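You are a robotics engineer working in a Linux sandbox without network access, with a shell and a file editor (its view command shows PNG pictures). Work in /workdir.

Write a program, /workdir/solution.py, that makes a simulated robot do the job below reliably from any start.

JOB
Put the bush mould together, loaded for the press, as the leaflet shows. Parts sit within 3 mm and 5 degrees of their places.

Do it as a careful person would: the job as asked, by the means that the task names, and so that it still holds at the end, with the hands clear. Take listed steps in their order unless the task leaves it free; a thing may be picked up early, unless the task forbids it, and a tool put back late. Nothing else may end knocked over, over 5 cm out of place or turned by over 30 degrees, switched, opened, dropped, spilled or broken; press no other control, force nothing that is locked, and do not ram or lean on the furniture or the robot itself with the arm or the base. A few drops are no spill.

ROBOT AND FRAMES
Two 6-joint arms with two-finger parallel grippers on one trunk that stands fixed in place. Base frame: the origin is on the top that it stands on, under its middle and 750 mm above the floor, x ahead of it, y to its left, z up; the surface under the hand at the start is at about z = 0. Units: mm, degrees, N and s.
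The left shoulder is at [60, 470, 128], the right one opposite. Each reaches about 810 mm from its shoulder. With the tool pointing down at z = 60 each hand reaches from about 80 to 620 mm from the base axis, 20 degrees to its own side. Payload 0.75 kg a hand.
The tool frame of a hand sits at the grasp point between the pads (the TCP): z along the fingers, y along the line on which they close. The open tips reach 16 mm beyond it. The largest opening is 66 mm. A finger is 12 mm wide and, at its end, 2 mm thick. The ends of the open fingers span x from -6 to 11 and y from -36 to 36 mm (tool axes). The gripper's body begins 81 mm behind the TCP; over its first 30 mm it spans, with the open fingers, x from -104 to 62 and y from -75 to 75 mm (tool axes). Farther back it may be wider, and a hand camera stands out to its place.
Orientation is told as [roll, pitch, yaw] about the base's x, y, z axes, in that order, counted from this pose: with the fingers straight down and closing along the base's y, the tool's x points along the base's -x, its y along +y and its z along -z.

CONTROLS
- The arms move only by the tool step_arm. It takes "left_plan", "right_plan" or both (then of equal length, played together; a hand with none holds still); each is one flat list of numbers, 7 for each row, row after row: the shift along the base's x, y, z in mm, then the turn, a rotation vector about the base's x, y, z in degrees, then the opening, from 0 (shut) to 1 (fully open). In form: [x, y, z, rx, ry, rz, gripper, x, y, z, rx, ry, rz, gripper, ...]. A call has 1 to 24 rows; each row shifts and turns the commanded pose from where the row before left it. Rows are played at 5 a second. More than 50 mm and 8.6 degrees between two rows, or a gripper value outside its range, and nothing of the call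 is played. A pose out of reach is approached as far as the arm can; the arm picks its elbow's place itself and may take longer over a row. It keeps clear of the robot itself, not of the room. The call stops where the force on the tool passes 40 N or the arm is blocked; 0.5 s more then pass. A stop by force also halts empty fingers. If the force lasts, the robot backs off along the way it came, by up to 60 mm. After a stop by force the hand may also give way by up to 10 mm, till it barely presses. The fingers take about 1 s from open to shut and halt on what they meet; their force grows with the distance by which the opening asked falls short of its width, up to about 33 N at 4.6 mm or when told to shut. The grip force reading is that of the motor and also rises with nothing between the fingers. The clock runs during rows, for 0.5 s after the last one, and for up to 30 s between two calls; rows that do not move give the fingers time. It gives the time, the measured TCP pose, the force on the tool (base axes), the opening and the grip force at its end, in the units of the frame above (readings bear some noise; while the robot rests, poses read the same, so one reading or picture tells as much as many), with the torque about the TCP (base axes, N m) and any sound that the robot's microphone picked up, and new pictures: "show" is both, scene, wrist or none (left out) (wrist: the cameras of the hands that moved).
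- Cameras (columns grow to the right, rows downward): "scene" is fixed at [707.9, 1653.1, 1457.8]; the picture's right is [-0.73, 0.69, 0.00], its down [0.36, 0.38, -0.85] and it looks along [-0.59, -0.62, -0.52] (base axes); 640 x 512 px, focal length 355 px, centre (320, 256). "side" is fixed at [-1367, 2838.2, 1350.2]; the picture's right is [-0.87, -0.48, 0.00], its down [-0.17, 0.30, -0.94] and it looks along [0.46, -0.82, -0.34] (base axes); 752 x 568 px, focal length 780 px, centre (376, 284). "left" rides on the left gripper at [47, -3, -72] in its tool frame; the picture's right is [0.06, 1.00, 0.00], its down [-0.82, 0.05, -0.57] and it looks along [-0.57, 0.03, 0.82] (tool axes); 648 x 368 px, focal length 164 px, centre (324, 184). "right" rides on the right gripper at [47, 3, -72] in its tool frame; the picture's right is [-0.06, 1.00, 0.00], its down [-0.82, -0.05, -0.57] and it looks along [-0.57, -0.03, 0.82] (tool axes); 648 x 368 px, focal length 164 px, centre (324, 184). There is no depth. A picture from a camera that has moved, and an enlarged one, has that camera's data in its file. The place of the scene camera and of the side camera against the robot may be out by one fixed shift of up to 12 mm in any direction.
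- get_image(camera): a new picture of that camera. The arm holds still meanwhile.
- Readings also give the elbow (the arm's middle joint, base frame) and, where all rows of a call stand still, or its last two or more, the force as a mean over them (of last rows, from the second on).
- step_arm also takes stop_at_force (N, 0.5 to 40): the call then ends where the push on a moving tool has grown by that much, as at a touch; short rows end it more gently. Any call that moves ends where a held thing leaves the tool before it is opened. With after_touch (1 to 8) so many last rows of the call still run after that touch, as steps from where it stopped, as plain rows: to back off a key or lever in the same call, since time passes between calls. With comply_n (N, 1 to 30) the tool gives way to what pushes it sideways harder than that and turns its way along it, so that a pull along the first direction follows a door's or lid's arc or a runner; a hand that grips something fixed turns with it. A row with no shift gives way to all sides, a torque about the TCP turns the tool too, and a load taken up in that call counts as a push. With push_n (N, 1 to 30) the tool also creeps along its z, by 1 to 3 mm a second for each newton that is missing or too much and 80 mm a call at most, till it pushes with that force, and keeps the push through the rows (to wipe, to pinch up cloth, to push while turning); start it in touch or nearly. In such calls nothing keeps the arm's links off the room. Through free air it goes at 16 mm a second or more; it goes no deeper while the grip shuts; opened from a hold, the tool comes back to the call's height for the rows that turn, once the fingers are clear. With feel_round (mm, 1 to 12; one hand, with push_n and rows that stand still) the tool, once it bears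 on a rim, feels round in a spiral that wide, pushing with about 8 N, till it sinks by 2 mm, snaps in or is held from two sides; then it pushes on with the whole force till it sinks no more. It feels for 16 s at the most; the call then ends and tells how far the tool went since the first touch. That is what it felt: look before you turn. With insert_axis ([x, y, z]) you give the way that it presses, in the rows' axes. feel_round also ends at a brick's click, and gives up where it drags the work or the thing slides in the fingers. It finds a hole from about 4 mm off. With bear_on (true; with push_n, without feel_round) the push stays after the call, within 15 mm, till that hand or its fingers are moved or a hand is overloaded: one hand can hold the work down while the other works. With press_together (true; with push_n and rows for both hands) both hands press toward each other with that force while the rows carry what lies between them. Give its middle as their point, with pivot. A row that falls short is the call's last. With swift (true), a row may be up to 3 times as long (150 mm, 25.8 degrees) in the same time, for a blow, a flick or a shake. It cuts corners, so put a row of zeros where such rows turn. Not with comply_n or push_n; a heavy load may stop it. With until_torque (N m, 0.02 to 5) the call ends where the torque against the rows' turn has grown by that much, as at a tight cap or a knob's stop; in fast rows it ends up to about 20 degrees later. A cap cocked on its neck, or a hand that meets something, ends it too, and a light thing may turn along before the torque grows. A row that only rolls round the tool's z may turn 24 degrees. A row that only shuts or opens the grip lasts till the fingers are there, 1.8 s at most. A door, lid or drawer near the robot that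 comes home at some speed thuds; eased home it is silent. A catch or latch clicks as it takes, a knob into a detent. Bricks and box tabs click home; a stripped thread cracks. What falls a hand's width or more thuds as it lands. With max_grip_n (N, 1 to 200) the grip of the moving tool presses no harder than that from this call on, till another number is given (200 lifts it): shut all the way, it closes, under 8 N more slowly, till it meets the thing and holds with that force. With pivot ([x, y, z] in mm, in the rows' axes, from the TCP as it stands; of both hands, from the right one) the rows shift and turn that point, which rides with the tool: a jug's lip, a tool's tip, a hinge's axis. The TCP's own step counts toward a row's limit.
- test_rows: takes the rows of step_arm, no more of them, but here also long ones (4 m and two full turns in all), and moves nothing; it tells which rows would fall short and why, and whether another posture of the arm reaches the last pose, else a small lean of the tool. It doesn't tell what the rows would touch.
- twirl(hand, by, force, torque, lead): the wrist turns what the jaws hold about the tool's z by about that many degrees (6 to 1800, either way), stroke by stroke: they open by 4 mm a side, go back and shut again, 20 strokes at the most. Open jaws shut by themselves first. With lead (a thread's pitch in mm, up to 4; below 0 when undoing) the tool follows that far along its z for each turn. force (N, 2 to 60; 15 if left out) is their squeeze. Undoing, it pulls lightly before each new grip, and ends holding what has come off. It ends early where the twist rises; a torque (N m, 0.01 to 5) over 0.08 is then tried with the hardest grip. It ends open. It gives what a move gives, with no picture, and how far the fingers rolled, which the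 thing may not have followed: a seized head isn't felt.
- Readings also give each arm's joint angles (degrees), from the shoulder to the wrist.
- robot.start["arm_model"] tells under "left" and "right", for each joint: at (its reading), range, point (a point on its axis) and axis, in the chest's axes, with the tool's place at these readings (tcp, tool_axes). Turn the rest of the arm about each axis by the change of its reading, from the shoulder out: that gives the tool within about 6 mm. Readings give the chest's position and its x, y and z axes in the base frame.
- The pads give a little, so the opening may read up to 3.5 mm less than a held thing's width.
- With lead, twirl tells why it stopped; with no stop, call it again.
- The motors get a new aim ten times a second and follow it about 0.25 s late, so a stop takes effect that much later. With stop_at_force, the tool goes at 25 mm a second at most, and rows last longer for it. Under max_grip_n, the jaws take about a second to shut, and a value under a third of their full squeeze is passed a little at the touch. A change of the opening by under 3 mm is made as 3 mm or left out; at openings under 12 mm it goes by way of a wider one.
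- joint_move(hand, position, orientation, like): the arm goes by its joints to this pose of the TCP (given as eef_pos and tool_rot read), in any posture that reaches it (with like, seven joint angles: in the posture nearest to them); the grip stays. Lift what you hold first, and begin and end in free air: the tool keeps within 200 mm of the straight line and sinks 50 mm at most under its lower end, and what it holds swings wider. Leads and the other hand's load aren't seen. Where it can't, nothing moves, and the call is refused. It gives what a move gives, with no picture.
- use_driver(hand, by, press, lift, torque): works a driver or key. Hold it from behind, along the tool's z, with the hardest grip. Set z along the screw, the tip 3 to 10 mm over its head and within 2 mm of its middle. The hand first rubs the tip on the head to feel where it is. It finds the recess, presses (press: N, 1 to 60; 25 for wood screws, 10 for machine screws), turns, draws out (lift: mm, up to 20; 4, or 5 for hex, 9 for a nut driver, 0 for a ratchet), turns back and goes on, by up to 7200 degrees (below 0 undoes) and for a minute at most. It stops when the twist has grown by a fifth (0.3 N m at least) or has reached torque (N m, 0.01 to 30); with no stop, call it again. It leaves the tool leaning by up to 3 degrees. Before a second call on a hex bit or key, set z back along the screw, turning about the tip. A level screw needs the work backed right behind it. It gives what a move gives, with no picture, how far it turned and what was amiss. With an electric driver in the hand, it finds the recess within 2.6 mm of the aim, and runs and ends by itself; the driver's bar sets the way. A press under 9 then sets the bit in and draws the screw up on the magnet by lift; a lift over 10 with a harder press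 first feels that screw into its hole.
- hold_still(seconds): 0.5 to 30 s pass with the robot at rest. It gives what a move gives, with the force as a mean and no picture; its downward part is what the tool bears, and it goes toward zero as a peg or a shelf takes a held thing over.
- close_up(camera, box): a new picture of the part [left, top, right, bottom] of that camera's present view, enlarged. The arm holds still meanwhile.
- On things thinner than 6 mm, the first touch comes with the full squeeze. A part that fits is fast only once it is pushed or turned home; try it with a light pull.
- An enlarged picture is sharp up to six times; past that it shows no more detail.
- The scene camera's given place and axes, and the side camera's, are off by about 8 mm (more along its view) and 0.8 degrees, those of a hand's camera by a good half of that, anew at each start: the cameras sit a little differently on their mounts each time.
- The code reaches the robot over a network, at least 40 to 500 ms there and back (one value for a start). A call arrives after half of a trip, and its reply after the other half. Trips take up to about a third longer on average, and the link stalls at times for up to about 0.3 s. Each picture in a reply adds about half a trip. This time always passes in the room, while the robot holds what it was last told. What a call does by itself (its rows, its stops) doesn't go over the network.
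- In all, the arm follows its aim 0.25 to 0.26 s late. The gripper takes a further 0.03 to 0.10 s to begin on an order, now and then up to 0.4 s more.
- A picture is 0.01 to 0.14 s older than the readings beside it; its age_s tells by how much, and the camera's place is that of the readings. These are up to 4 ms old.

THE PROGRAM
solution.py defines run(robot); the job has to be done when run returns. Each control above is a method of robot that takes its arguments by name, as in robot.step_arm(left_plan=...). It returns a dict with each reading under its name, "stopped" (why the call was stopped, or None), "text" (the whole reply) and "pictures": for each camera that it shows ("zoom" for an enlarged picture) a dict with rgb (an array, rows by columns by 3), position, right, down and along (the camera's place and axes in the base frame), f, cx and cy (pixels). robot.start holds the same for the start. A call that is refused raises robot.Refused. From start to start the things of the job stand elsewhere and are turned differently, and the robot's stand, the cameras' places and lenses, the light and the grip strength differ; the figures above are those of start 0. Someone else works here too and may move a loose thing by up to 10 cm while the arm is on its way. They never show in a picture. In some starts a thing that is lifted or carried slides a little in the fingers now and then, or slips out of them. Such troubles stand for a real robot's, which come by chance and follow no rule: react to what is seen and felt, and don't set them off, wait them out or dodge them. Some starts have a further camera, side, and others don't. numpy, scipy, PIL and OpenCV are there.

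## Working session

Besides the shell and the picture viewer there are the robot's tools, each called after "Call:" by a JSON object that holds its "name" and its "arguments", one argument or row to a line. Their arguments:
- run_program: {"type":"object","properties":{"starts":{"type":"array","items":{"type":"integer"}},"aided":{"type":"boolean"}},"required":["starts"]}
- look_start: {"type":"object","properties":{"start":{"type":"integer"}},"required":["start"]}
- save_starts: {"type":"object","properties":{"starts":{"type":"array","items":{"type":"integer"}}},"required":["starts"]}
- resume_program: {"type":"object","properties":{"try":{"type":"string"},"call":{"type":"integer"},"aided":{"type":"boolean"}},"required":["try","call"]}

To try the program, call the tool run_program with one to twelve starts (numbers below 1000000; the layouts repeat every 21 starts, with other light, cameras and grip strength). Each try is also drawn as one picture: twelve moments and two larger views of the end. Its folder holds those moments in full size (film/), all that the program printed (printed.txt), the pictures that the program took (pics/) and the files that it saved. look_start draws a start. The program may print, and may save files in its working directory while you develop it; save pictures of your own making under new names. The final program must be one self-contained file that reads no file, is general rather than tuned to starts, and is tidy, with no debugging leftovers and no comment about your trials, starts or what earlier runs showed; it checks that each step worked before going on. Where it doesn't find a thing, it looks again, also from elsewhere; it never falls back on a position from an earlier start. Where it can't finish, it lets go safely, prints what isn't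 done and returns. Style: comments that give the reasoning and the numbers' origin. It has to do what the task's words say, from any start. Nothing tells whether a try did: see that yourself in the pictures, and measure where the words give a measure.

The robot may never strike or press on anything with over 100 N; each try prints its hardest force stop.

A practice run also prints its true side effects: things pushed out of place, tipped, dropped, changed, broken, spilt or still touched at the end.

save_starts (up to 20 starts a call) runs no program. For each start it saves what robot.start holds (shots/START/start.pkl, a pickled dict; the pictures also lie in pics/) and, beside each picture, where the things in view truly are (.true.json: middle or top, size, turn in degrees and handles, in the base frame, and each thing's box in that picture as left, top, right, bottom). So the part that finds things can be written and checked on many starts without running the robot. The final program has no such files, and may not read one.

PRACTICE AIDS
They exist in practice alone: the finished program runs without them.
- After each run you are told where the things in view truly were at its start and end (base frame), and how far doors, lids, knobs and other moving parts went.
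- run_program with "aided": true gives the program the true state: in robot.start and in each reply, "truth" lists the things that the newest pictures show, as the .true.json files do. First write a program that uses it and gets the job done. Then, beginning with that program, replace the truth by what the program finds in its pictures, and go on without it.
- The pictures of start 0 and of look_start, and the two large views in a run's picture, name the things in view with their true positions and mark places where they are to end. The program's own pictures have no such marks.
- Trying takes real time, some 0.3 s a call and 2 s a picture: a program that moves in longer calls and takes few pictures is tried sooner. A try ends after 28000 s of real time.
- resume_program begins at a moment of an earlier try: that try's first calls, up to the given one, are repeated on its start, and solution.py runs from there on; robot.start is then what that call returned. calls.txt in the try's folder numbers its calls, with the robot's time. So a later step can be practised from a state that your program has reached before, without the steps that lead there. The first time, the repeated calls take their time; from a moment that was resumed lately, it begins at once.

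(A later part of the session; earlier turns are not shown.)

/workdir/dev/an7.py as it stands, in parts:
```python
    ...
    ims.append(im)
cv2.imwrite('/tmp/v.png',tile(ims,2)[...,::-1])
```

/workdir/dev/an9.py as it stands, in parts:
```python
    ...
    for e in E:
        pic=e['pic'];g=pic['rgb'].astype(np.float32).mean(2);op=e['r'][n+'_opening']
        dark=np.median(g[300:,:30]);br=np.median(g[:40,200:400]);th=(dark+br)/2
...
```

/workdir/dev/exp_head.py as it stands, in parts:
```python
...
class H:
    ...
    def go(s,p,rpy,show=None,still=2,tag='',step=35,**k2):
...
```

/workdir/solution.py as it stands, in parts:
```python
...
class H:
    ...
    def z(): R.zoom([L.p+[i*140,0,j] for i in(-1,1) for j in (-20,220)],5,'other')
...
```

```bash
cd /workdir; mkdir -p src; cat > src/00_head.py <<'EOF'
"""Put the bush mould together as its leaflet shows."""
import itertools

import cv2
import numpy as np
from scipy.optimize import least_squares
from scipy.spatial import ConvexHull
from scipy.spatial.transform import Rotation

EOF
cat > src/10_geom.py <<'EOF'
# ---------------------------------------------------------------- poses (4 x 4, mm, radians)

DEG = np.pi / 180
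UP = np.array([0.0, 0.0, 1.0])
FINGERS_DOWN = np.diag([-1.0, 1.0, -1.0])


class Trouble(Exception):
    """A step didn't work; the message says what was seen or felt."""


def turn(vector):
    return cv2.Rodrigues(np.array(vector, float))[0]


def pose(R=np.eye(3), p=(0, 0, 0)):
    T = np.eye(4)
    T[:3, :3], T[:3, 3] = R, p
    return T


def flat(x, y, z=0.0, yaw=0.0):
    return pose(turn(yaw * UP), (x, y, z))


def inverse(T):
    return pose(T[:3, :3].T, -T[:3, :3].T @ T[:3, 3])


def apply(T, points):
    return np.asarray(points, float) @ T[:3, :3].T + T[:3, 3]


def nudge(T, x):
    """T turned about its own origin by x[:3] and shifted by x[3:], both in the outer axes."""
    return pose(turn(x[:3]) @ T[:3, :3], T[:3, 3] + x[3:])


def shifted(T, shift):
    return pose(T[:3, :3], T[:3, 3] + shift)


def gap(A, B):
    """The nudge that takes B to A."""
    R = Rotation.from_matrix(A[:3, :3] @ B[:3, :3].T)
    return np.r_[R.as_rotvec(), A[:3, 3] - B[:3, 3]]


def norm(v):
    return float(np.linalg.norm(v))


def unit(v):
    return v / np.maximum(np.linalg.norm(v, axis=-1, keepdims=True), 1e-9)


def yaw_of(T):
    return np.arctan2(T[1, 0], T[0, 0])


def tilt_of(T):
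    """Angle between a body's z and the vertical, whichever end is up."""
    return np.arccos(min(1.0, abs(T[2, 2])))


def wrap(angle, period=2 * np.pi):
    return (angle + period / 2) % period - period / 2


def attitude(yaw, lean):
    """Tool axes: the camera looks towards `yaw`, and the fingers lean that way by `lean`."""
    return turn(yaw * UP) @ turn([0, -lean, 0]) @ FINGERS_DOWN


# ---------------------------------------------------------------- shapes

class Solid:
    """A convex body as half spaces: for lines of sight and for clearances."""

    def __init__(self, corners):
        self.corners = np.array(corners, float)
        planes = np.unique(ConvexHull(self.corners).equations.round(4), axis=0)
        self.normals, self.offsets = planes[:, :3], planes[:, 3]

    def distance(self, points):
        """Never more than the true distance; negative inside."""
        return (points @ self.normals.T + self.offsets).max(-1)

    def hides(self, eye, points, grow):
        start = self.normals @ eye + self.offsets - grow
        slope = (points - eye) @ self.normals.T
        with np.errstate(divide="ignore", invalid="ignore"):
            t = -start / slope
        enter = np.where(slope < 0, t, 0).max(-1)
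        leave = np.where(slope >= 0, t, 1).min(-1)
        # A ray counts as free over its last 2 mm, where things rest on each other.
        return enter < np.minimum(leave, 1 - 2 / np.linalg.norm(points - eye, axis=-1))


def cuboid(xs, ys, zs):
    return Solid(list(itertools.product(xs, ys, zs)))


class Shape:
    """What a thing shows as edges in a picture, sampled about every `pitch` mm.

    A sample is a point, the edge's direction there and the outward normals of the two faces
    that meet; it is in view when either face is. Rounded edges move with the eye.
    """

    def __init__(self, pitch):
        self.pitch = pitch
        self.sharp, self.rounded = np.zeros((0, 4, 3)), np.zeros((0, 5, 3))
        self.solids = []

    def _along(self, a, b, *more):
        a, b = np.array(a, float), np.array(b, float)
        count = max(3, int(norm(b - a) / self.pitch))
        points = a + (np.arange(count)[:, None] + 0.5) / count * (b - a)
        return np.stack(np.broadcast_arrays(points, unit(b - a), *map(np.array, more)), 1)

    def line(self, a, b, face, other):
        self.sharp = np.vstack([self.sharp, self._along(a, b, face, other)])

    def fillet(self, a, b, radius, face=(0, 0, 0), other=(0, 0, 0)):
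        """A rounded edge round the axis a-b; without faces, both sides of a barrel."""
        for side in (radius, -radius):
            self.rounded = np.vstack([self.rounded, self._along(a, b, face, other, (side, 0, 0))])

    def ring(self, centre, radius, slope=0.0, other=0.0):
        """A level circle between faces whose normals lie `slope` and `other` out from +z."""
        count = int(np.clip(2 * np.pi * radius / self.pitch, 16, 60))
        a = np.arange(count) * 2 * np.pi / count
        out = np.c_[np.cos(a), np.sin(a), 0 * a]
        faces = [np.sin(s) * out + np.cos(s) * UP for s in (slope, other)]
        self.sharp = np.vstack([self.sharp, np.stack(
            [np.array(centre) + radius * out, np.cross(UP, out), *faces], 1)])

    def box(self, length, width, low, high, foot=True):
        corners = np.array([(1, 1, 0), (1, -1, 0), (-1, -1, 0), (-1, 1, 0)]) * [length / 2, width / 2, 0]
        faces = np.array([(1, 0, 0), (0, -1, 0), (-1, 0, 0), (0, 1, 0)], float)
        for i in range(4):
            a, b = corners[i], corners[(i + 1) % 4]
            self.line(a + high * UP, b + high * UP, UP, faces[i])
            self.line(a + low * UP, a + high * UP, faces[i], faces[i - 1])
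            if foot:
                self.line(a + low * UP, b + low * UP, -UP, faces[i])
        self.solids.append(cuboid((-length / 2, length / 2), (-width / 2, width / 2), (low, high)))

    def edges(self, eye):
        """Points and directions of the edges that face `eye` (in the thing's own frame)."""
        s, r = self.sharp, self.rounded
        sight = unit(eye - s[:, 0])
        facing = np.maximum((sight * s[:, 2]).sum(1), (sight * s[:, 3]).sum(1)) > 0.05
        out = unit(np.cross(r[:, 1], eye - r[:, 0])) * np.sign(r[:, 4, :1])
        radius = np.abs(r[:, 4, :1])
        # Seen from a finite distance the outline lies a little towards the eye.
        across = np.cross(np.cross(r[:, 1], eye - r[:, 0]), r[:, 1])
        out = unit(out + radius * across / (across ** 2).sum(1, keepdims=True))
        outline = np.minimum((out * r[:, 2]).sum(1), (out * r[:, 3]).sum(1)) >= 0
        return (np.vstack([s[facing, 0], (r[:, 0] + radius * out)[outline]]),
                np.vstack([s[facing, 1], r[outline, 1]]))

    def corners(self):
        return np.vstack([solid.corners for solid in self.solids])


def turned_shape(diameter, length, chamfer, bore=None):
    """A pin or sleeve along z about its middle, the same at both ends."""
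    shape, r, h = Shape(max(1.0, length / 40)), diameter / 2, length / 2
    for end, slopes in ((1, (0, 45 * DEG, 90 * DEG)), (-1, (180 * DEG, 135 * DEG, 90 * DEG))):
        shape.ring((0, 0, end * h), r - chamfer, slopes[0], slopes[1])
        shape.ring((0, 0, end * (h - chamfer)), r, slopes[1], slopes[2])
        if bore:
            shape.ring((0, 0, end * h), bore / 2, slopes[0], slopes[0])
    shape.fillet((0, 0, chamfer - h), (0, 0, h - chamfer), r)
    shape.solids.append(Solid([(r * np.cos(a), r * np.sin(a), z)
                               for a in np.arange(12) * 30 * DEG for z in (-h, h)]))
    return shape


def plate_shape(length, width, low, high, holes):
    shape = Shape(3.0)
    shape.box(length, width, low, high)
    shape.pitch = 1.8
    for x, diameter in holes:
        shape.ring((x, 0, high), diameter / 2)
    return shape


def slab_shape(size, radius):
    """A block with rounded edges, about its middle."""
    shape, half = Shape(1.5), np.array(size) / 2
    for i, j, k in ((0, 1, 2), (1, 2, 0), (2, 0, 1)):
        for a, b in itertools.product((-1, 1), repeat=2):
            along, face, other = np.eye(3)[i], a * np.eye(3)[j], b * np.eye(3)[k]
            middle, reach = (face + other) * (half - radius), along * (half - radius)
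            shape.fillet(middle - reach, middle + reach, radius, face, other)
    shape.solids.append(cuboid(*zip(-half, half)))
    return shape


# ---------------------------------------------------------------- the gripper, in the tool frame

MAX_OPENING = 66.0
TIP = np.array([2.9, 0.0, 14.9])    # middle between the fingertips, triangulated from pictures
# A finger's sections as (z, half width, inner y, outer y), y counted from its tip's inner face;
# measured in side views taken by the other hand.
FINGER_SECTIONS = np.array([(16, 6, 0, 2.5), (-4, 12, 1, 11), (-24, 20, 2.5, 21),
                            (-44, 29, 3.5, 25), (-58, 29, 4, 25), (-75, 21, 4, 25)])
FINGER = Solid([(TIP[0] + side * half, y, z) for z, half, inner, outer in FINGER_SECTIONS
                for side in (-1, 1) for y in (inner, outer)])


def finger_frames(opening):
    """Where FINGER sits in the tool frame, and its mirror image."""
    return [pose(np.diag([1.0, side, 1.0]), (0, side * opening / 2, 0)) for side in (1, -1)]


def fingertips_shape(opening):
    """The outline of both fingertips as the hand's own camera sees it."""
    shape = Shape(1.0)
    outline = np.array([(-10.66, 2.31, -10), (-2.12, 0, 14.9), (7.92, 0, 14.9),
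                        (7.92, 1.52, 14.9), (12.83, 12.71, -10)])
    for frame in finger_frames(opening):
        points = apply(frame, outline)
        for i in (0, 1, 3):
            shape.line(points[i], points[i + 1], -UP, -UP)
    return shape

EOF
cat > src/20_vision.py <<'EOF'
# ---------------------------------------------------------------- pictures

WIDTH, HEIGHT, FOCAL = 648, 368, 163.5      # a hand camera's whole picture
FAINT = 2.5     # grey levels a pixel: an edge this steep counts half (grain is about 0.7)


class View:
    """One picture with the arm's state. Its camera pose follows the arm's calibration."""

    def __init__(self, arm, picture):
        self.arm, self.q, self.opening = arm, arm.q.copy(), arm.opening
        self.f, self.centre = picture["f"], np.array([picture["cx"], picture["cy"]]) - 0.5
        self.rgb = np.asarray(picture["rgb"])
        self.smooth = cv2.GaussianBlur(self.rgb.astype(np.float32), (0, 0), 0.7)
        self.update()

    def update(self):
        self.tool = self.arm.tool(self.q)
        self.camera = self.tool @ self.arm.mount

    def pixels(self, local):
        return local[..., :2] / np.maximum(local[..., 2:], 1.0) * self.f + self.centre

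    def project(self, points):
        return self.pixels(apply(inverse(self.camera), points))

    def sees(self, points, others=()):
        """Which points lie in the picture and behind neither a finger nor one of `others`."""
        uv, eye = self.project(points), self.camera[:3, 3]
        free = ((uv > 2) & (uv < (WIDTH - 3, HEIGHT - 3))).all(-1)
        blockers = [(FINGER, self.tool @ frame, 0.3) for frame in finger_frames(self.opening)]
        blockers += [(solid, body.T, 0.3) for body in others for solid in body.shape.solids]
        for solid, T, grow in blockers:
            back = inverse(T)
            free[free] = ~solid.hides(apply(back, eye), apply(back, points[free]), grow)
        return free

    def samples(self, shape, T, others):
        """The edge points of a shape at T that show here, and their normals in the picture."""
        points, along = shape.edges(apply(inverse(T), self.camera[:3, 3]))
        points, along = apply(T, points), along @ T[:3, :3].T
        if others is not None:
            seen = self.sees(points, others)
            points, along = points[seen], along[seen]
        uv = self.project(points)
        normals = unit(self.project(points + 0.1 * along) - uv)[:, ::-1] * (1, -1)
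        return points, uv, normals

    def edge_peaks(self, uv, normals, reach):
        """Along each normal: the sub-pixel offsets of the edges and how much each counts."""
        steps = np.arange(-reach - 2, reach + 3)[None, :, None]
        profile = sum(lookup(self.smooth, (uv + k * normals[:, ::-1] * (1, -1))[:, None]
                             + steps * normals[:, None]) for k in (-1.5, 0, 1.5)) / 3
        slope = np.sqrt(((profile[:, 2:] - profile[:, :-2]) ** 2).mean(2)) / 2
        a, b, c = slope[:, :-2], slope[:, 1:-1], slope[:, 2:]
        peak = (b >= a) & (b > c)
        offsets = np.arange(-reach, reach + 1) + peak * 0.5 * (a - c) / np.minimum(a - 2 * b + c, -1e-6)
        # Sharpening puts weaker echoes beside an edge; they count by their share of it.
        echo = b / np.maximum(cv2.dilate(slope, np.ones((1, 7)))[:, 1:-1], 1e-3)
        return offsets, peak * echo * b ** 2 / (b ** 2 + FAINT ** 2)


def lookup(image, uv):
    uv = uv.astype(np.float32)
    return cv2.remap(image, uv[..., 0], uv[..., 1], cv2.INTER_LINEAR, borderMode=cv2.BORDER_REPLICATE)


class Match:
    """A shape's pose in pictures: `score` is the share of its `count` edge points found."""

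    def __init__(self, T, score=0.0, count=0, information=None):
        self.T, self.score, self.count, self.information = T, score, count, information


def fit(shape, T, views, spread, widths=(4, 2.5, 1.5, 1, 1), others=(), prior=None):
    """Pull a shape from T onto the edges in `views`.

    Each sample is drawn to the edges within about `width` pixels, for ever smaller widths.
    `spread` is how far the pose may be from `prior` (as a nudge; T if none is given).
    """
    prior = T if prior is None else prior
    stiffness = np.diag(1 / np.square(spread)) if np.ndim(spread) == 1 else np.linalg.inv(spread)
    for width in widths:
        rows = []
        for view in views:
            points, uv, normals = view.samples(shape, T, others)
            if len(points):
                local = apply(inverse(view.camera), points)
                pull = np.c_[normals, -(normals * local[:, :2]).sum(1) / local[:, 2]]
                pull = view.f / local[:, 2:] * pull @ view.camera[:3, :3].T
                rows.append((np.c_[np.cross(points - T[:3, 3], pull), pull],
                             *view.edge_peaks(uv, normals, int(2.5 * width) + 1)))
        if not rows:
            return Match(T)
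        J, offsets, strength = (np.vstack(column) for column in zip(*rows))
        x, back = np.zeros(6), gap(prior, T)
        for _ in range(3):
            w = strength * np.exp(-0.5 * ((offsets - (J @ x)[:, None]) / width) ** 2)
            total = w.sum(1)
            # Neighbouring samples share their errors, so four count as one reading.
            weighted = J.T * (total / (total + 0.2)) / (4 * width ** 2)
            information = weighted @ J
            x = np.linalg.solve(information + stiffness,
                                weighted @ ((w * offsets).sum(1) / (total + 1e-9)) + stiffness @ back)
        T = nudge(T, x)
    return Match(T, float(w.max(1).mean()), len(J), information)


def best_fit(shape, starts, views, spread, widths, others=(), prior=None):
    return max((fit(shape, T, views, spread, widths, others, prior) for T in starts),
               key=lambda match: match.score * match.count / (match.count + 20))

EOF
cat > src/30_arm.py <<'EOF'
# ---------------------------------------------------------------- an arm

JOINTS = [0, 1, 3, 4, 5, 6]         # the third of the seven readings is a dummy
# Half the band in which each joint stays put by friction (measured with 2 mm steps).
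FRICTION = np.array([0.15, 0.78, 0.42, 0.15, 0.18, 0.13]) * DEG
# How far off the readings may be: six joint zeros, the camera's mount, the arm's foot.
ERROR_SPREAD = np.r_[np.array([1, 1, 1, 3, 2, 2]) * DEG, [0.4 * DEG] * 3, [4.0] * 3,
                     [0.3 * DEG] * 3, 3.0, 3.0, 1.0]
REST = 2        # rows without a shift that end a move, as the arm follows 0.25 s late


class Arm:
    """One arm: where its tool truly is, and moves that allow for its joints' friction."""

    def __init__(self, robot, name):
        self.robot, self.name = robot, name
        self.side = 1 if name == "left" else -1
        start, model = robot.start, robot.start["arm_model"][name]
        chest = pose(np.array(start["chest axes"]).T, start["chest position"])
        self.axes = unit(np.array(model["axis"])[JOINTS] @ chest[:3, :3].T)
        self.points = apply(chest, np.array(model["point"])[JOINTS])
        self.zero = np.array(model["at"])[JOINTS] * DEG
        self.limits = np.array(model["range"])[JOINTS].T * DEG
        u, _, v = np.linalg.svd(np.array(model["tool_axes"]).T)
        self.home = chest @ pose(u @ v, model["tcp"])
        self.shoulder = self.points[1]
        self.read(start)
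        picture = start["pictures"][name]
        u, _, v = np.linalg.svd(np.array([picture[k] for k in ("right", "down", "along")]).T)
        self.told_mount = inverse(self.home) @ pose(u @ v, picture["position"])
        self.set_errors(np.zeros(18))
        # Rows shift the commanded pose, which no reading tells, so it is kept here.
        self.aim = self.chain(self.q)[0]
        self.grip = self.opening
        # Command minus reading for each joint: the band's middle and half width, learnt on the way.
        self.band = np.c_[np.zeros(6), FRICTION]
        self.doubt = np.array([np.diag([0.7 * DEG, 0.3 * h]) ** 2 for h in FRICTION])
        self.heading = np.zeros(6)

    # -- kinematics

    def chain(self, q):
        """The tool pose that joint readings q stand for, and its Jacobian as nudges."""
        R, t, axes, points = np.eye(3), np.zeros(3), [], []
        for axis, point, angle in zip(self.axes, self.points, q - self.zero):
            axes.append(R @ axis)
            points.append(R @ point + t)
            R = R @ turn(axis * angle)
            t = points[-1] - R @ point
        T = pose(R, t) @ self.home
        return T, np.c_[axes, np.cross(axes, T[:3, 3] - points)].T

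    def set_errors(self, errors):
        self.errors = errors
        self.mount = nudge(self.told_mount, errors[6:12])
        foot = pose(p=self.points[0])
        self.foot = nudge(foot, errors[12:]) @ inverse(foot)

    def tool(self, q=None):
        """Where the tool truly is at readings q (now, if none are given)."""
        return self.foot @ self.chain((self.q if q is None else q) + self.errors[:6])[0]

    def solve(self, T, seed=None):
        """The readings at which the tool truly is at T, or None if it can't get there."""
        goal = inverse(self.foot) @ T
        q = self.rough(goal) if seed is None else seed + self.errors[:6]
        if q is None:
            return None
        for _ in range(12):
            now, J = self.chain(q)
            miss = gap(goal, now)
            if norm(miss[3:]) < 0.02 and norm(miss[:3]) < 1e-4:
                q = q - self.errors[:6]
                return q if self.slack(q) > 0 else None
            q = q + np.clip(np.linalg.lstsq(J, miss, rcond=None)[0], -0.5, 0.5)
        return None

    def wrist_distance(self, T):
        return norm(apply(T, apply(inverse(self.home), self.points[4])) - self.shoulder)

    def rough(self, T):
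        """Elbow-up joint angles for T in closed form, taking the links' offsets as small."""
        wrist = apply(T, apply(inverse(self.home), self.points[4])) - self.shoulder
        upper, fore = self.points[2] - self.shoulder, self.points[4] - self.points[2]
        a, b, c = norm(upper), norm(fore), norm(wrist)
        if not 0.25 * (a + b) < c < a + b - 1:
            return None

        def rise(v):
            return np.arctan2(v[2], norm(v[:2]))

        lift = rise(wrist) + np.arccos((a * a + c * c - b * b) / (2 * a * c))
        bend = np.arccos((c * c - a * a - b * b) / (2 * a * b))
        q = self.zero.copy()
        q[0] += self.axes[0, 2] * wrap(np.arctan2(wrist[1], wrist[0]) - np.arctan2(fore[1], fore[0]))
        q[1] -= lift - np.arctan2(upper[2], upper[:2] @ unit(fore[:2]))
        q[2] += bend - np.arccos(unit(upper) @ unit(fore))
        for _ in range(6):
            now, J = self.chain(q)
            q[3:] += np.clip(np.linalg.lstsq(J[:3, 3:], gap(T, now)[:3], rcond=None)[0], -0.8, 0.8)
        q[5] = wrap(q[5])
        return q

    def slack(self, q):
        """Degrees left to the nearest joint limit. The elbow keeps 16 degrees of bend: straighter,
        its friction band alone would carry the command out of reach."""
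        return min((np.minimum(q - self.limits[0], self.limits[1] - q)).min() / DEG - 4, q[2] / DEG - 16)

    # -- moves

    def read(self, reply):
        """Joint angles from a reply: the angles (0.04 degrees of noise) and the pose (0.15 mm)."""
        name = self.name
        q = np.array(reply[name + "_joint angles"])[JOINTS] * DEG
        R = Rotation.from_euler("xyz", reply[name + "_tool_rot"], degrees=True).as_matrix()
        T, J = self.chain(q)
        weights = 1 / np.r_[[0.04 * DEG] * 3, [0.15] * 3] ** 2
        miss = gap(pose(R @ FINGERS_DOWN, reply[name + "_eef_pos"]), T)
        self.q = q + np.linalg.solve(J.T * weights @ J + np.eye(6) / (0.04 * DEG) ** 2, J.T * weights @ miss)
        self.opening = reply[name + "_opening"]
        self.force = np.array(reply[name + "_contact_force"])

    def play(self, aims, rest=REST, **options):
        """Send commanded poses as rows; tells why the robot stopped, if it did."""
        rows, aim = [], self.aim
        for new in list(aims) + [aims[-1] if len(aims) else aim] * rest:
            step = gap(new, aim)
            parts = int(max(norm(step[3:]) / 48, norm(step[:3]) / (8.3 * DEG))) + 1
            rows += [np.r_[step[3:] / parts, step[:3] / parts / DEG, self.grip / MAX_OPENING]] * parts
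            aim = new
        for i in range(0, len(rows), 24):
            reply = self.robot.step_arm(**{self.name + "_plan": np.ravel(rows[i:i + 24]).tolist()}, **options)
            self.read(reply)
            if reply["stopped"]:
                self.aim = self.chain(self.q)[0]
                self.doubt[:, 0, 0] += (0.5 * DEG) ** 2
                return reply["stopped"]
        self.aim = aim
        return None

    def follow(self, path, rest=REST, free=True, **options):
        """Take the joints through the readings in `path`, a row each.

        A joint trails its command by the edge of its friction band, so the command leads by
        that much in the direction in which the joint has to go. After a move through `free`
        air, what the joints still trail by corrects the bands.
        """
        begin, last, aims = self.q.copy(), self.q, []
        for q in path:
            moving = np.abs(q - last) > 0.02 * DEG
            self.heading = np.where(moving, np.sign(q - last), self.heading)
            last = np.where(moving, q, last)
            command = q + self.band[:, 0] + self.heading * self.band[:, 1]
            aims.append(self.chain(command)[0])
        stopped = self.play(aims, rest, **options)
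        if free and not stopped:
            self.learn(command - self.q, np.abs(self.q - begin).max())
        return stopped

    def learn(self, lag, travel):
        """A Kalman step for each joint's band; the bands drift with the posture."""
        drift = 0.07 * DEG + min(0.02 * travel, 0.3 * DEG)
        for j in range(6):
            P = self.doubt[j] + np.diag([drift, 0.4 * drift]) ** 2
            H = np.array([1.0, self.heading[j]])
            gain = P @ H / (H @ P @ H + (0.05 * DEG) ** 2)
            self.band[j] += gain * (lag[j] - H @ self.band[j])
            self.doubt[j] = P - np.outer(gain, H @ P)
        self.band[:, 1] = np.clip(self.band[:, 1], 0.3 * FRICTION, 2 * FRICTION)

    def timed(self, corners, pace):
        """Rows along straight joint moves through `corners`: at most `pace` mm or pace / 5
        degrees of the tool to a row, easing in and out."""
        corners = np.array([self.q] + list(corners))
        steps = [gap(self.tool(b), self.tool(a)) for a, b in zip(corners, corners[1:])]
        turns = np.abs(np.diff(corners, axis=0)).max(1) / DEG
        marks = np.r_[0, np.cumsum([max(norm(s[3:]), 5 * t, 1e-6) for s, t in zip(steps, turns)])]
        count = int(marks[-1] / pace) + 3
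        speed = np.minimum(1, np.minimum(np.arange(count) + 1, count - np.arange(count) - 0.5) / 2.5)
        at = np.cumsum(speed) / speed.sum() * marks[-1]
        return np.array([np.interp(at, marks, column) for column in corners.T]).T

    def straight(self, T, start=None, step=6.0):
        """Readings along a straight line of the tool to T, or None if it leaves the reach."""
        q = self.q if start is None else start
        begin, path = self.tool(q), []
        way = gap(T, begin)
        count = int(max(norm(way[3:]), 200 * norm(way[:3])) / step) + 1
        for i in range(1, count + 1):
            q = self.solve(nudge(begin, way * i / count), q)
            if q is None:
                return None
            path.append(q)
        return path

    def settle(self, T, point=TIP, across=0.4, height=1.0, tries=6):
        """Bring the tool to T until `point` (tool frame) is that near its place; gives the miss."""
        goal = self.solve(T, self.q)
        if goal is None:
            raise Trouble("a pose is out of the %s arm's reach" % self.name)
        for attempt in range(tries + 1):
            miss = apply(T, point) - apply(self.tool(), point)
            if attempt == tries or (norm(miss[:2]) < across and abs(miss[2]) < height):
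                return miss
            self.follow([goal], rest=1)

    def set_grip(self, opening, rest=0, **options):
        """A row that only works the fingers lasts until they are there."""
        self.grip = float(np.clip(opening, 0, MAX_OPENING))
        return self.play([self.aim], rest, **options)

    # -- pictures

    def picture(self, points=None, margin=12.0):
        """A picture enlarged on `points` and `margin` mm round them (six times at the most)."""
        if points is None:
            return View(self, self.robot.get_image(camera=self.name)["pictures"][self.name])
        local = apply(inverse(self.tool() @ self.mount), points)
        depth = np.maximum(local[:, 2:], 20)
        uv, edge = local[:, :2] / depth * FOCAL + (WIDTH / 2, HEIGHT / 2), margin * FOCAL / depth
        size = np.array([WIDTH, HEIGHT])
        low, high = np.clip((uv - edge).min(0), 0, size), np.clip((uv + edge).max(0), 0, size)
        half = max(1 / 6, ((high - low) / size).max()) * size / 2
        return self.enlarged(np.clip((low + high) / 2, half, size - half), half)

    def enlarged(self, middle, half):
        box = [int(round(v)) for v in np.r_[middle - half, middle + half]]
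        return View(self, self.robot.close_up(camera=self.name, box=box)["pictures"]["zoom"])


def calibrate(arms, sightings, fingertips, base):
    """Fit both arms' errors and the base's pose to what the cameras saw.

    `sightings` are (view, match) of the mould base and `fingertips` the same of the hands' own
    fingers; each match holds its pose and information relative to the camera.
    """
    def residuals(x):
        for i, arm in enumerate(arms):
            arm.set_errors(x[18 * i:18 * i + 18] * ERROR_SPREAD)
        T = flat(x[36], x[37], base[2, 3], x[38] / 100)
        out = [x[:36]]
        out += [root @ gap(inverse(view.arm.tool(view.q) @ view.arm.mount) @ T, seen)
                for view, seen, root in sightings]
        out += [root @ gap(inverse(view.arm.mount), seen) for view, seen, root in fingertips]
        return np.concatenate(out)

    start = np.r_[np.concatenate([arm.errors / ERROR_SPREAD for arm in arms]), base[:2, 3], 100 * yaw_of(base)]
    result = least_squares(residuals, start, loss="soft_l1", f_scale=2.5, max_nfev=12)
    misfit = residuals(result.x)[36:].reshape(-1, 6)
    return flat(result.x[36], result.x[37], base[2, 3], result.x[38] / 100), np.linalg.norm(misfit, axis=1)


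def sighting(view, match):
    """A match relative to its camera, with the root of its information for `calibrate`.

    The readings' own noise (0.2 mm, 0.05 degrees) limits what one picture can tell.
    """
    to_camera = np.kron(np.eye(2), view.camera[:3, :3].T)
    lever = np.eye(6)
    lever[3:, :3] = np.cross(np.eye(3), match.T[:3, 3] - view.camera[:3, 3]).T
    noise = lever @ np.diag(np.r_[[0.05 * DEG] * 3, [0.2] * 3] ** 2) @ lever.T
    covariance = np.linalg.inv(match.information + 1e-6 * np.eye(6)) + noise
    root = np.linalg.cholesky(np.linalg.inv(to_camera @ covariance @ to_camera.T)).T
    return view, inverse(view.camera) @ match.T, root

EOF
cat > dev/offline.py <<'EOF'
# load the sources as one module for offline work
import glob,pickle,sys,time,os
_src=''.join(open(f).read() for f in sorted(glob.glob('/workdir/src/[0-8]*.py')))
exec(compile(_src,'/workdir/dev/_all.py','exec'))
open('/workdir/dev/_all.py','w').write(_src)
np.set_printoptions(precision=2,suppress=True,linewidth=200)
class FakeRobot:
    def __init__(s,start): s.start=start
def tile(ims,cols):
    ims=list(ims)
    while len(ims)%cols: ims.append(np.zeros_like(ims[0]))
    return np.vstack([np.hstack(ims[i:i+cols]) for i in range(0,len(ims),cols)])
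def show(ims,cols=3,name='/tmp/v.png'): cv2.imwrite(name,tile(ims,cols)[...,::-1])
def draw(view,shape,T,others=(),im=None,col=None):
    im=view.rgb.copy() if im is None else im
    P,uv,n=view.samples(shape,T,others)
    if len(P)==0: return im
    off,st=view.edge_peaks(uv,n,3);w=(st*np.exp(-.5*off**2)).max(1)
    for p,k in zip(uv,w):
        if 0<=p[0]<647 and 0<=p[1]<367: cv2.circle(im,(int(round(p[0])),int(round(p[1]))),1,col or ((0,255,0) if k>.4 else (255,0,0)),-1)
    return im
def label(im,t): cv2.putText(im,t,(4,16),0,.5,(255,0,255),1,cv2.LINE_AA);return im
EOF
cat > dev/t1.py <<'EOF'
from offline import *
BASE=plate_shape(220,90,-12,12,[(-86,16.8),(86,16.8),(47,12.6),(-47,12.6),(0,12.6)])
for run in(1,3):
    D=pickle.load(open(f'runs/005_start{run}/log.pkl','rb'));D2=pickle.load(open(f'runs/006_start{run}/log.pkl','rb'))
    F=pickle.load(open(f'runs/005_start{run}/fits.pkl','rb'))
    rb=FakeRobot(D['start']);arms={n:Arm(rb,n) for n in('left','right')}
    S=[];ims=[]
    for e,o in zip([e for e in D['log'] if e['kind']=='pic'],F['out']):
        a=arms[e['arm']];a.read(e['r']);v=View(a,e['pic'])
        T0=v.camera@o['M']@pose(p=(0,0,-12))
        m=fit(BASE,T0,[v],[.1]*3+[20]*3,(2,1.5,1,1));S.append(sighting(v,m))
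        q=a.solve(a.tool());assert np.abs(q-a.q).max()<1e-3,(q,a.q)
    tips=[]
    for e in D2['log']:
        if e['kind']=='pic' and e['tag']=='ownz' and e['r'][e['arm']+'_opening']>45:
            a=arms[e['arm']];a.read(e['r']);v=View(a,e['pic']);sh=fingertips_shape(a.opening)
            m=best_fit(sh,[v.tool@pose(p=d) for d in itertools.product((-4,4),repeat=3)],[v],[.5*DEG]*3+[5]*3,(16,10,6,4,2.5,1.5,1,1),None,v.tool)
            print(e['arm'],m.score,m.count,gap(inverse(v.tool)@m.T,np.eye(4))/([DEG]*3+[1]*3));tips.append(sighting(v,m))
            ims.append(draw(v,sh,m.T,None))
    t=time.time();B,mis=calibrate(list(arms.values()),S,tips,shifted(F['B'],[0,0,-12]));print(time.time()-t)
    print(B[:3,3],yaw_of(B)/DEG,mis)
    U=np.r_[[DEG]*9,1,1,1,[DEG]*3,1,1,1]
    for a in arms.values(): print(a.errors/U)
    def report():
        E=[]
        for v,seen,root in S:
            v.update();E.append(gap(v.camera@seen,B)/([DEG]*3+[1]*3))
        print('rms',np.sqrt(np.mean(np.square(E),0)),'max',np.abs(E).max(0))
    report()
    for k in(4,6,8):
        B,mis=calibrate(list(arms.values()),S[:k]+S[22:22+k],tips,B);print(k,end=' ');report()
show(ims,2)
EOF
python3 dev/t1.py
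```

```text
left 0.8241546581488752 126 [ 0.25  0.01  0.    2.    4.91 -3.52]
left 0.9289892273678114 126 [ 0.23 -0.03 -0.    1.92  4.92 -3.35]
right 0.8620126952944224 126 [-0.21  0.03 -0.33  0.82  4.75  1.22]
right 0.9509629937169285 126 [-0.18 -0.02 -0.35  0.73  4.77  1.41]
4.0161848068237305
[289.66 -30.    12.  ] -90.19621727130419 [1.76 1.68 2.17 1.9  1.84 2.47 1.86 2.94 0.99 1.64 2.25 2.32 1.23 3.27 2.42 1.64 3.16 1.7  2.53 0.93 1.86 4.92 3.77 1.48 3.21 1.69 5.25 2.8  1.7  1.92 4.43 1.82 2.72 1.48 2.08 5.07 2.19 2.28 2.01
 2.28 0.63 0.91 3.53 2.36 1.78 2.29 4.39 4.08]
[ 0.44  0.25 -0.3  -1.47  0.79  0.38 -0.18  0.05  0.05 -2.17 -4.78  3.78  0.06  0.03 -0.04  0.63 -0.86  0.02]
[-0.37  0.63 -0.4   0.23  1.94 -1.86  0.25 -0.09  0.07 -0.66 -5.09 -1.59 -0.11 -0.1  -0.03  2.35  0.86  0.16]
rms [0.2  0.3  0.14 0.47 0.58 0.44] max [0.56 0.77 0.49 1.54 1.5  0.92]
4 rms [0.18 0.32 0.13 0.47 0.51 0.35] max [0.5  0.87 0.49 1.77 1.34 0.82]
6 rms [0.19 0.29 0.12 0.38 0.58 0.35] max [0.6  0.88 0.42 1.2  1.89 0.91]
8 rms [0.19 0.29 0.12 0.38 0.58 0.35] max [0.58 0.87 0.42 1.19 1.97 0.85]
left 0.8000404900890978 126 [ 0.32  0.22  0.15  0.08  1.25 -5.87]
left 0.9440140077782411 126 [ 0.31  0.19  0.15  0.04  1.25 -5.8 ]
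right 0.5697855206775619 126 [ 0.15 -0.25 -0.51 -1.22 -1.42 -4.72]
right 0.9337618575382844 126 [-0.2  -0.14 -0.19 -0.42 -0.57 -7.  ]
4.1357927322387695
[307.19 -39.3   12.  ] -79.73387015764345 [2.94 2.88 2.33 0.92 4.8  2.18 1.31 2.67 0.87 1.32 1.81 3.5  3.29 4.28 4.93 2.24 0.52 2.21 2.96 2.18 1.04 2.04 2.14 4.38 2.14 4.64 1.23 1.33 1.91 3.26 1.84 1.66 1.22 3.46 2.88 2.03 2.47 1.9  2.92
 3.08 2.69 3.68 2.44 4.26 1.17 1.4  9.66 7.38]
[ 0.29  0.11  0.32 -0.95 -0.7  -2.42 -0.45 -0.25 -0.17  0.   -1.83  6.18  0.08 -0.23 -0.03 -0.41 -0.39  0.29]
[ 1.13  0.21 -0.23 -4.21  0.5  -1.01  0.2   0.21  0.29 -0.87  1.28  5.55 -0.26  0.05  0.1  -0.99  2.66 -0.84]
rms [0.28 0.3  0.17 0.54 0.53 0.56] max [0.85 0.75 0.54 1.53 1.74 1.58]
4 rms [0.26 0.33 0.16 0.54 0.64 0.58] max [0.82 0.86 0.52 1.44 2.1  1.77]
6 rms [0.27 0.31 0.16 0.52 0.61 0.54] max [0.84 0.79 0.52 1.35 2.03 1.63]
8 rms [0.27 0.31 0.16 0.53 0.54 0.6 ] max [0.83 0.8  0.53 1.37 1.83 1.71]
```

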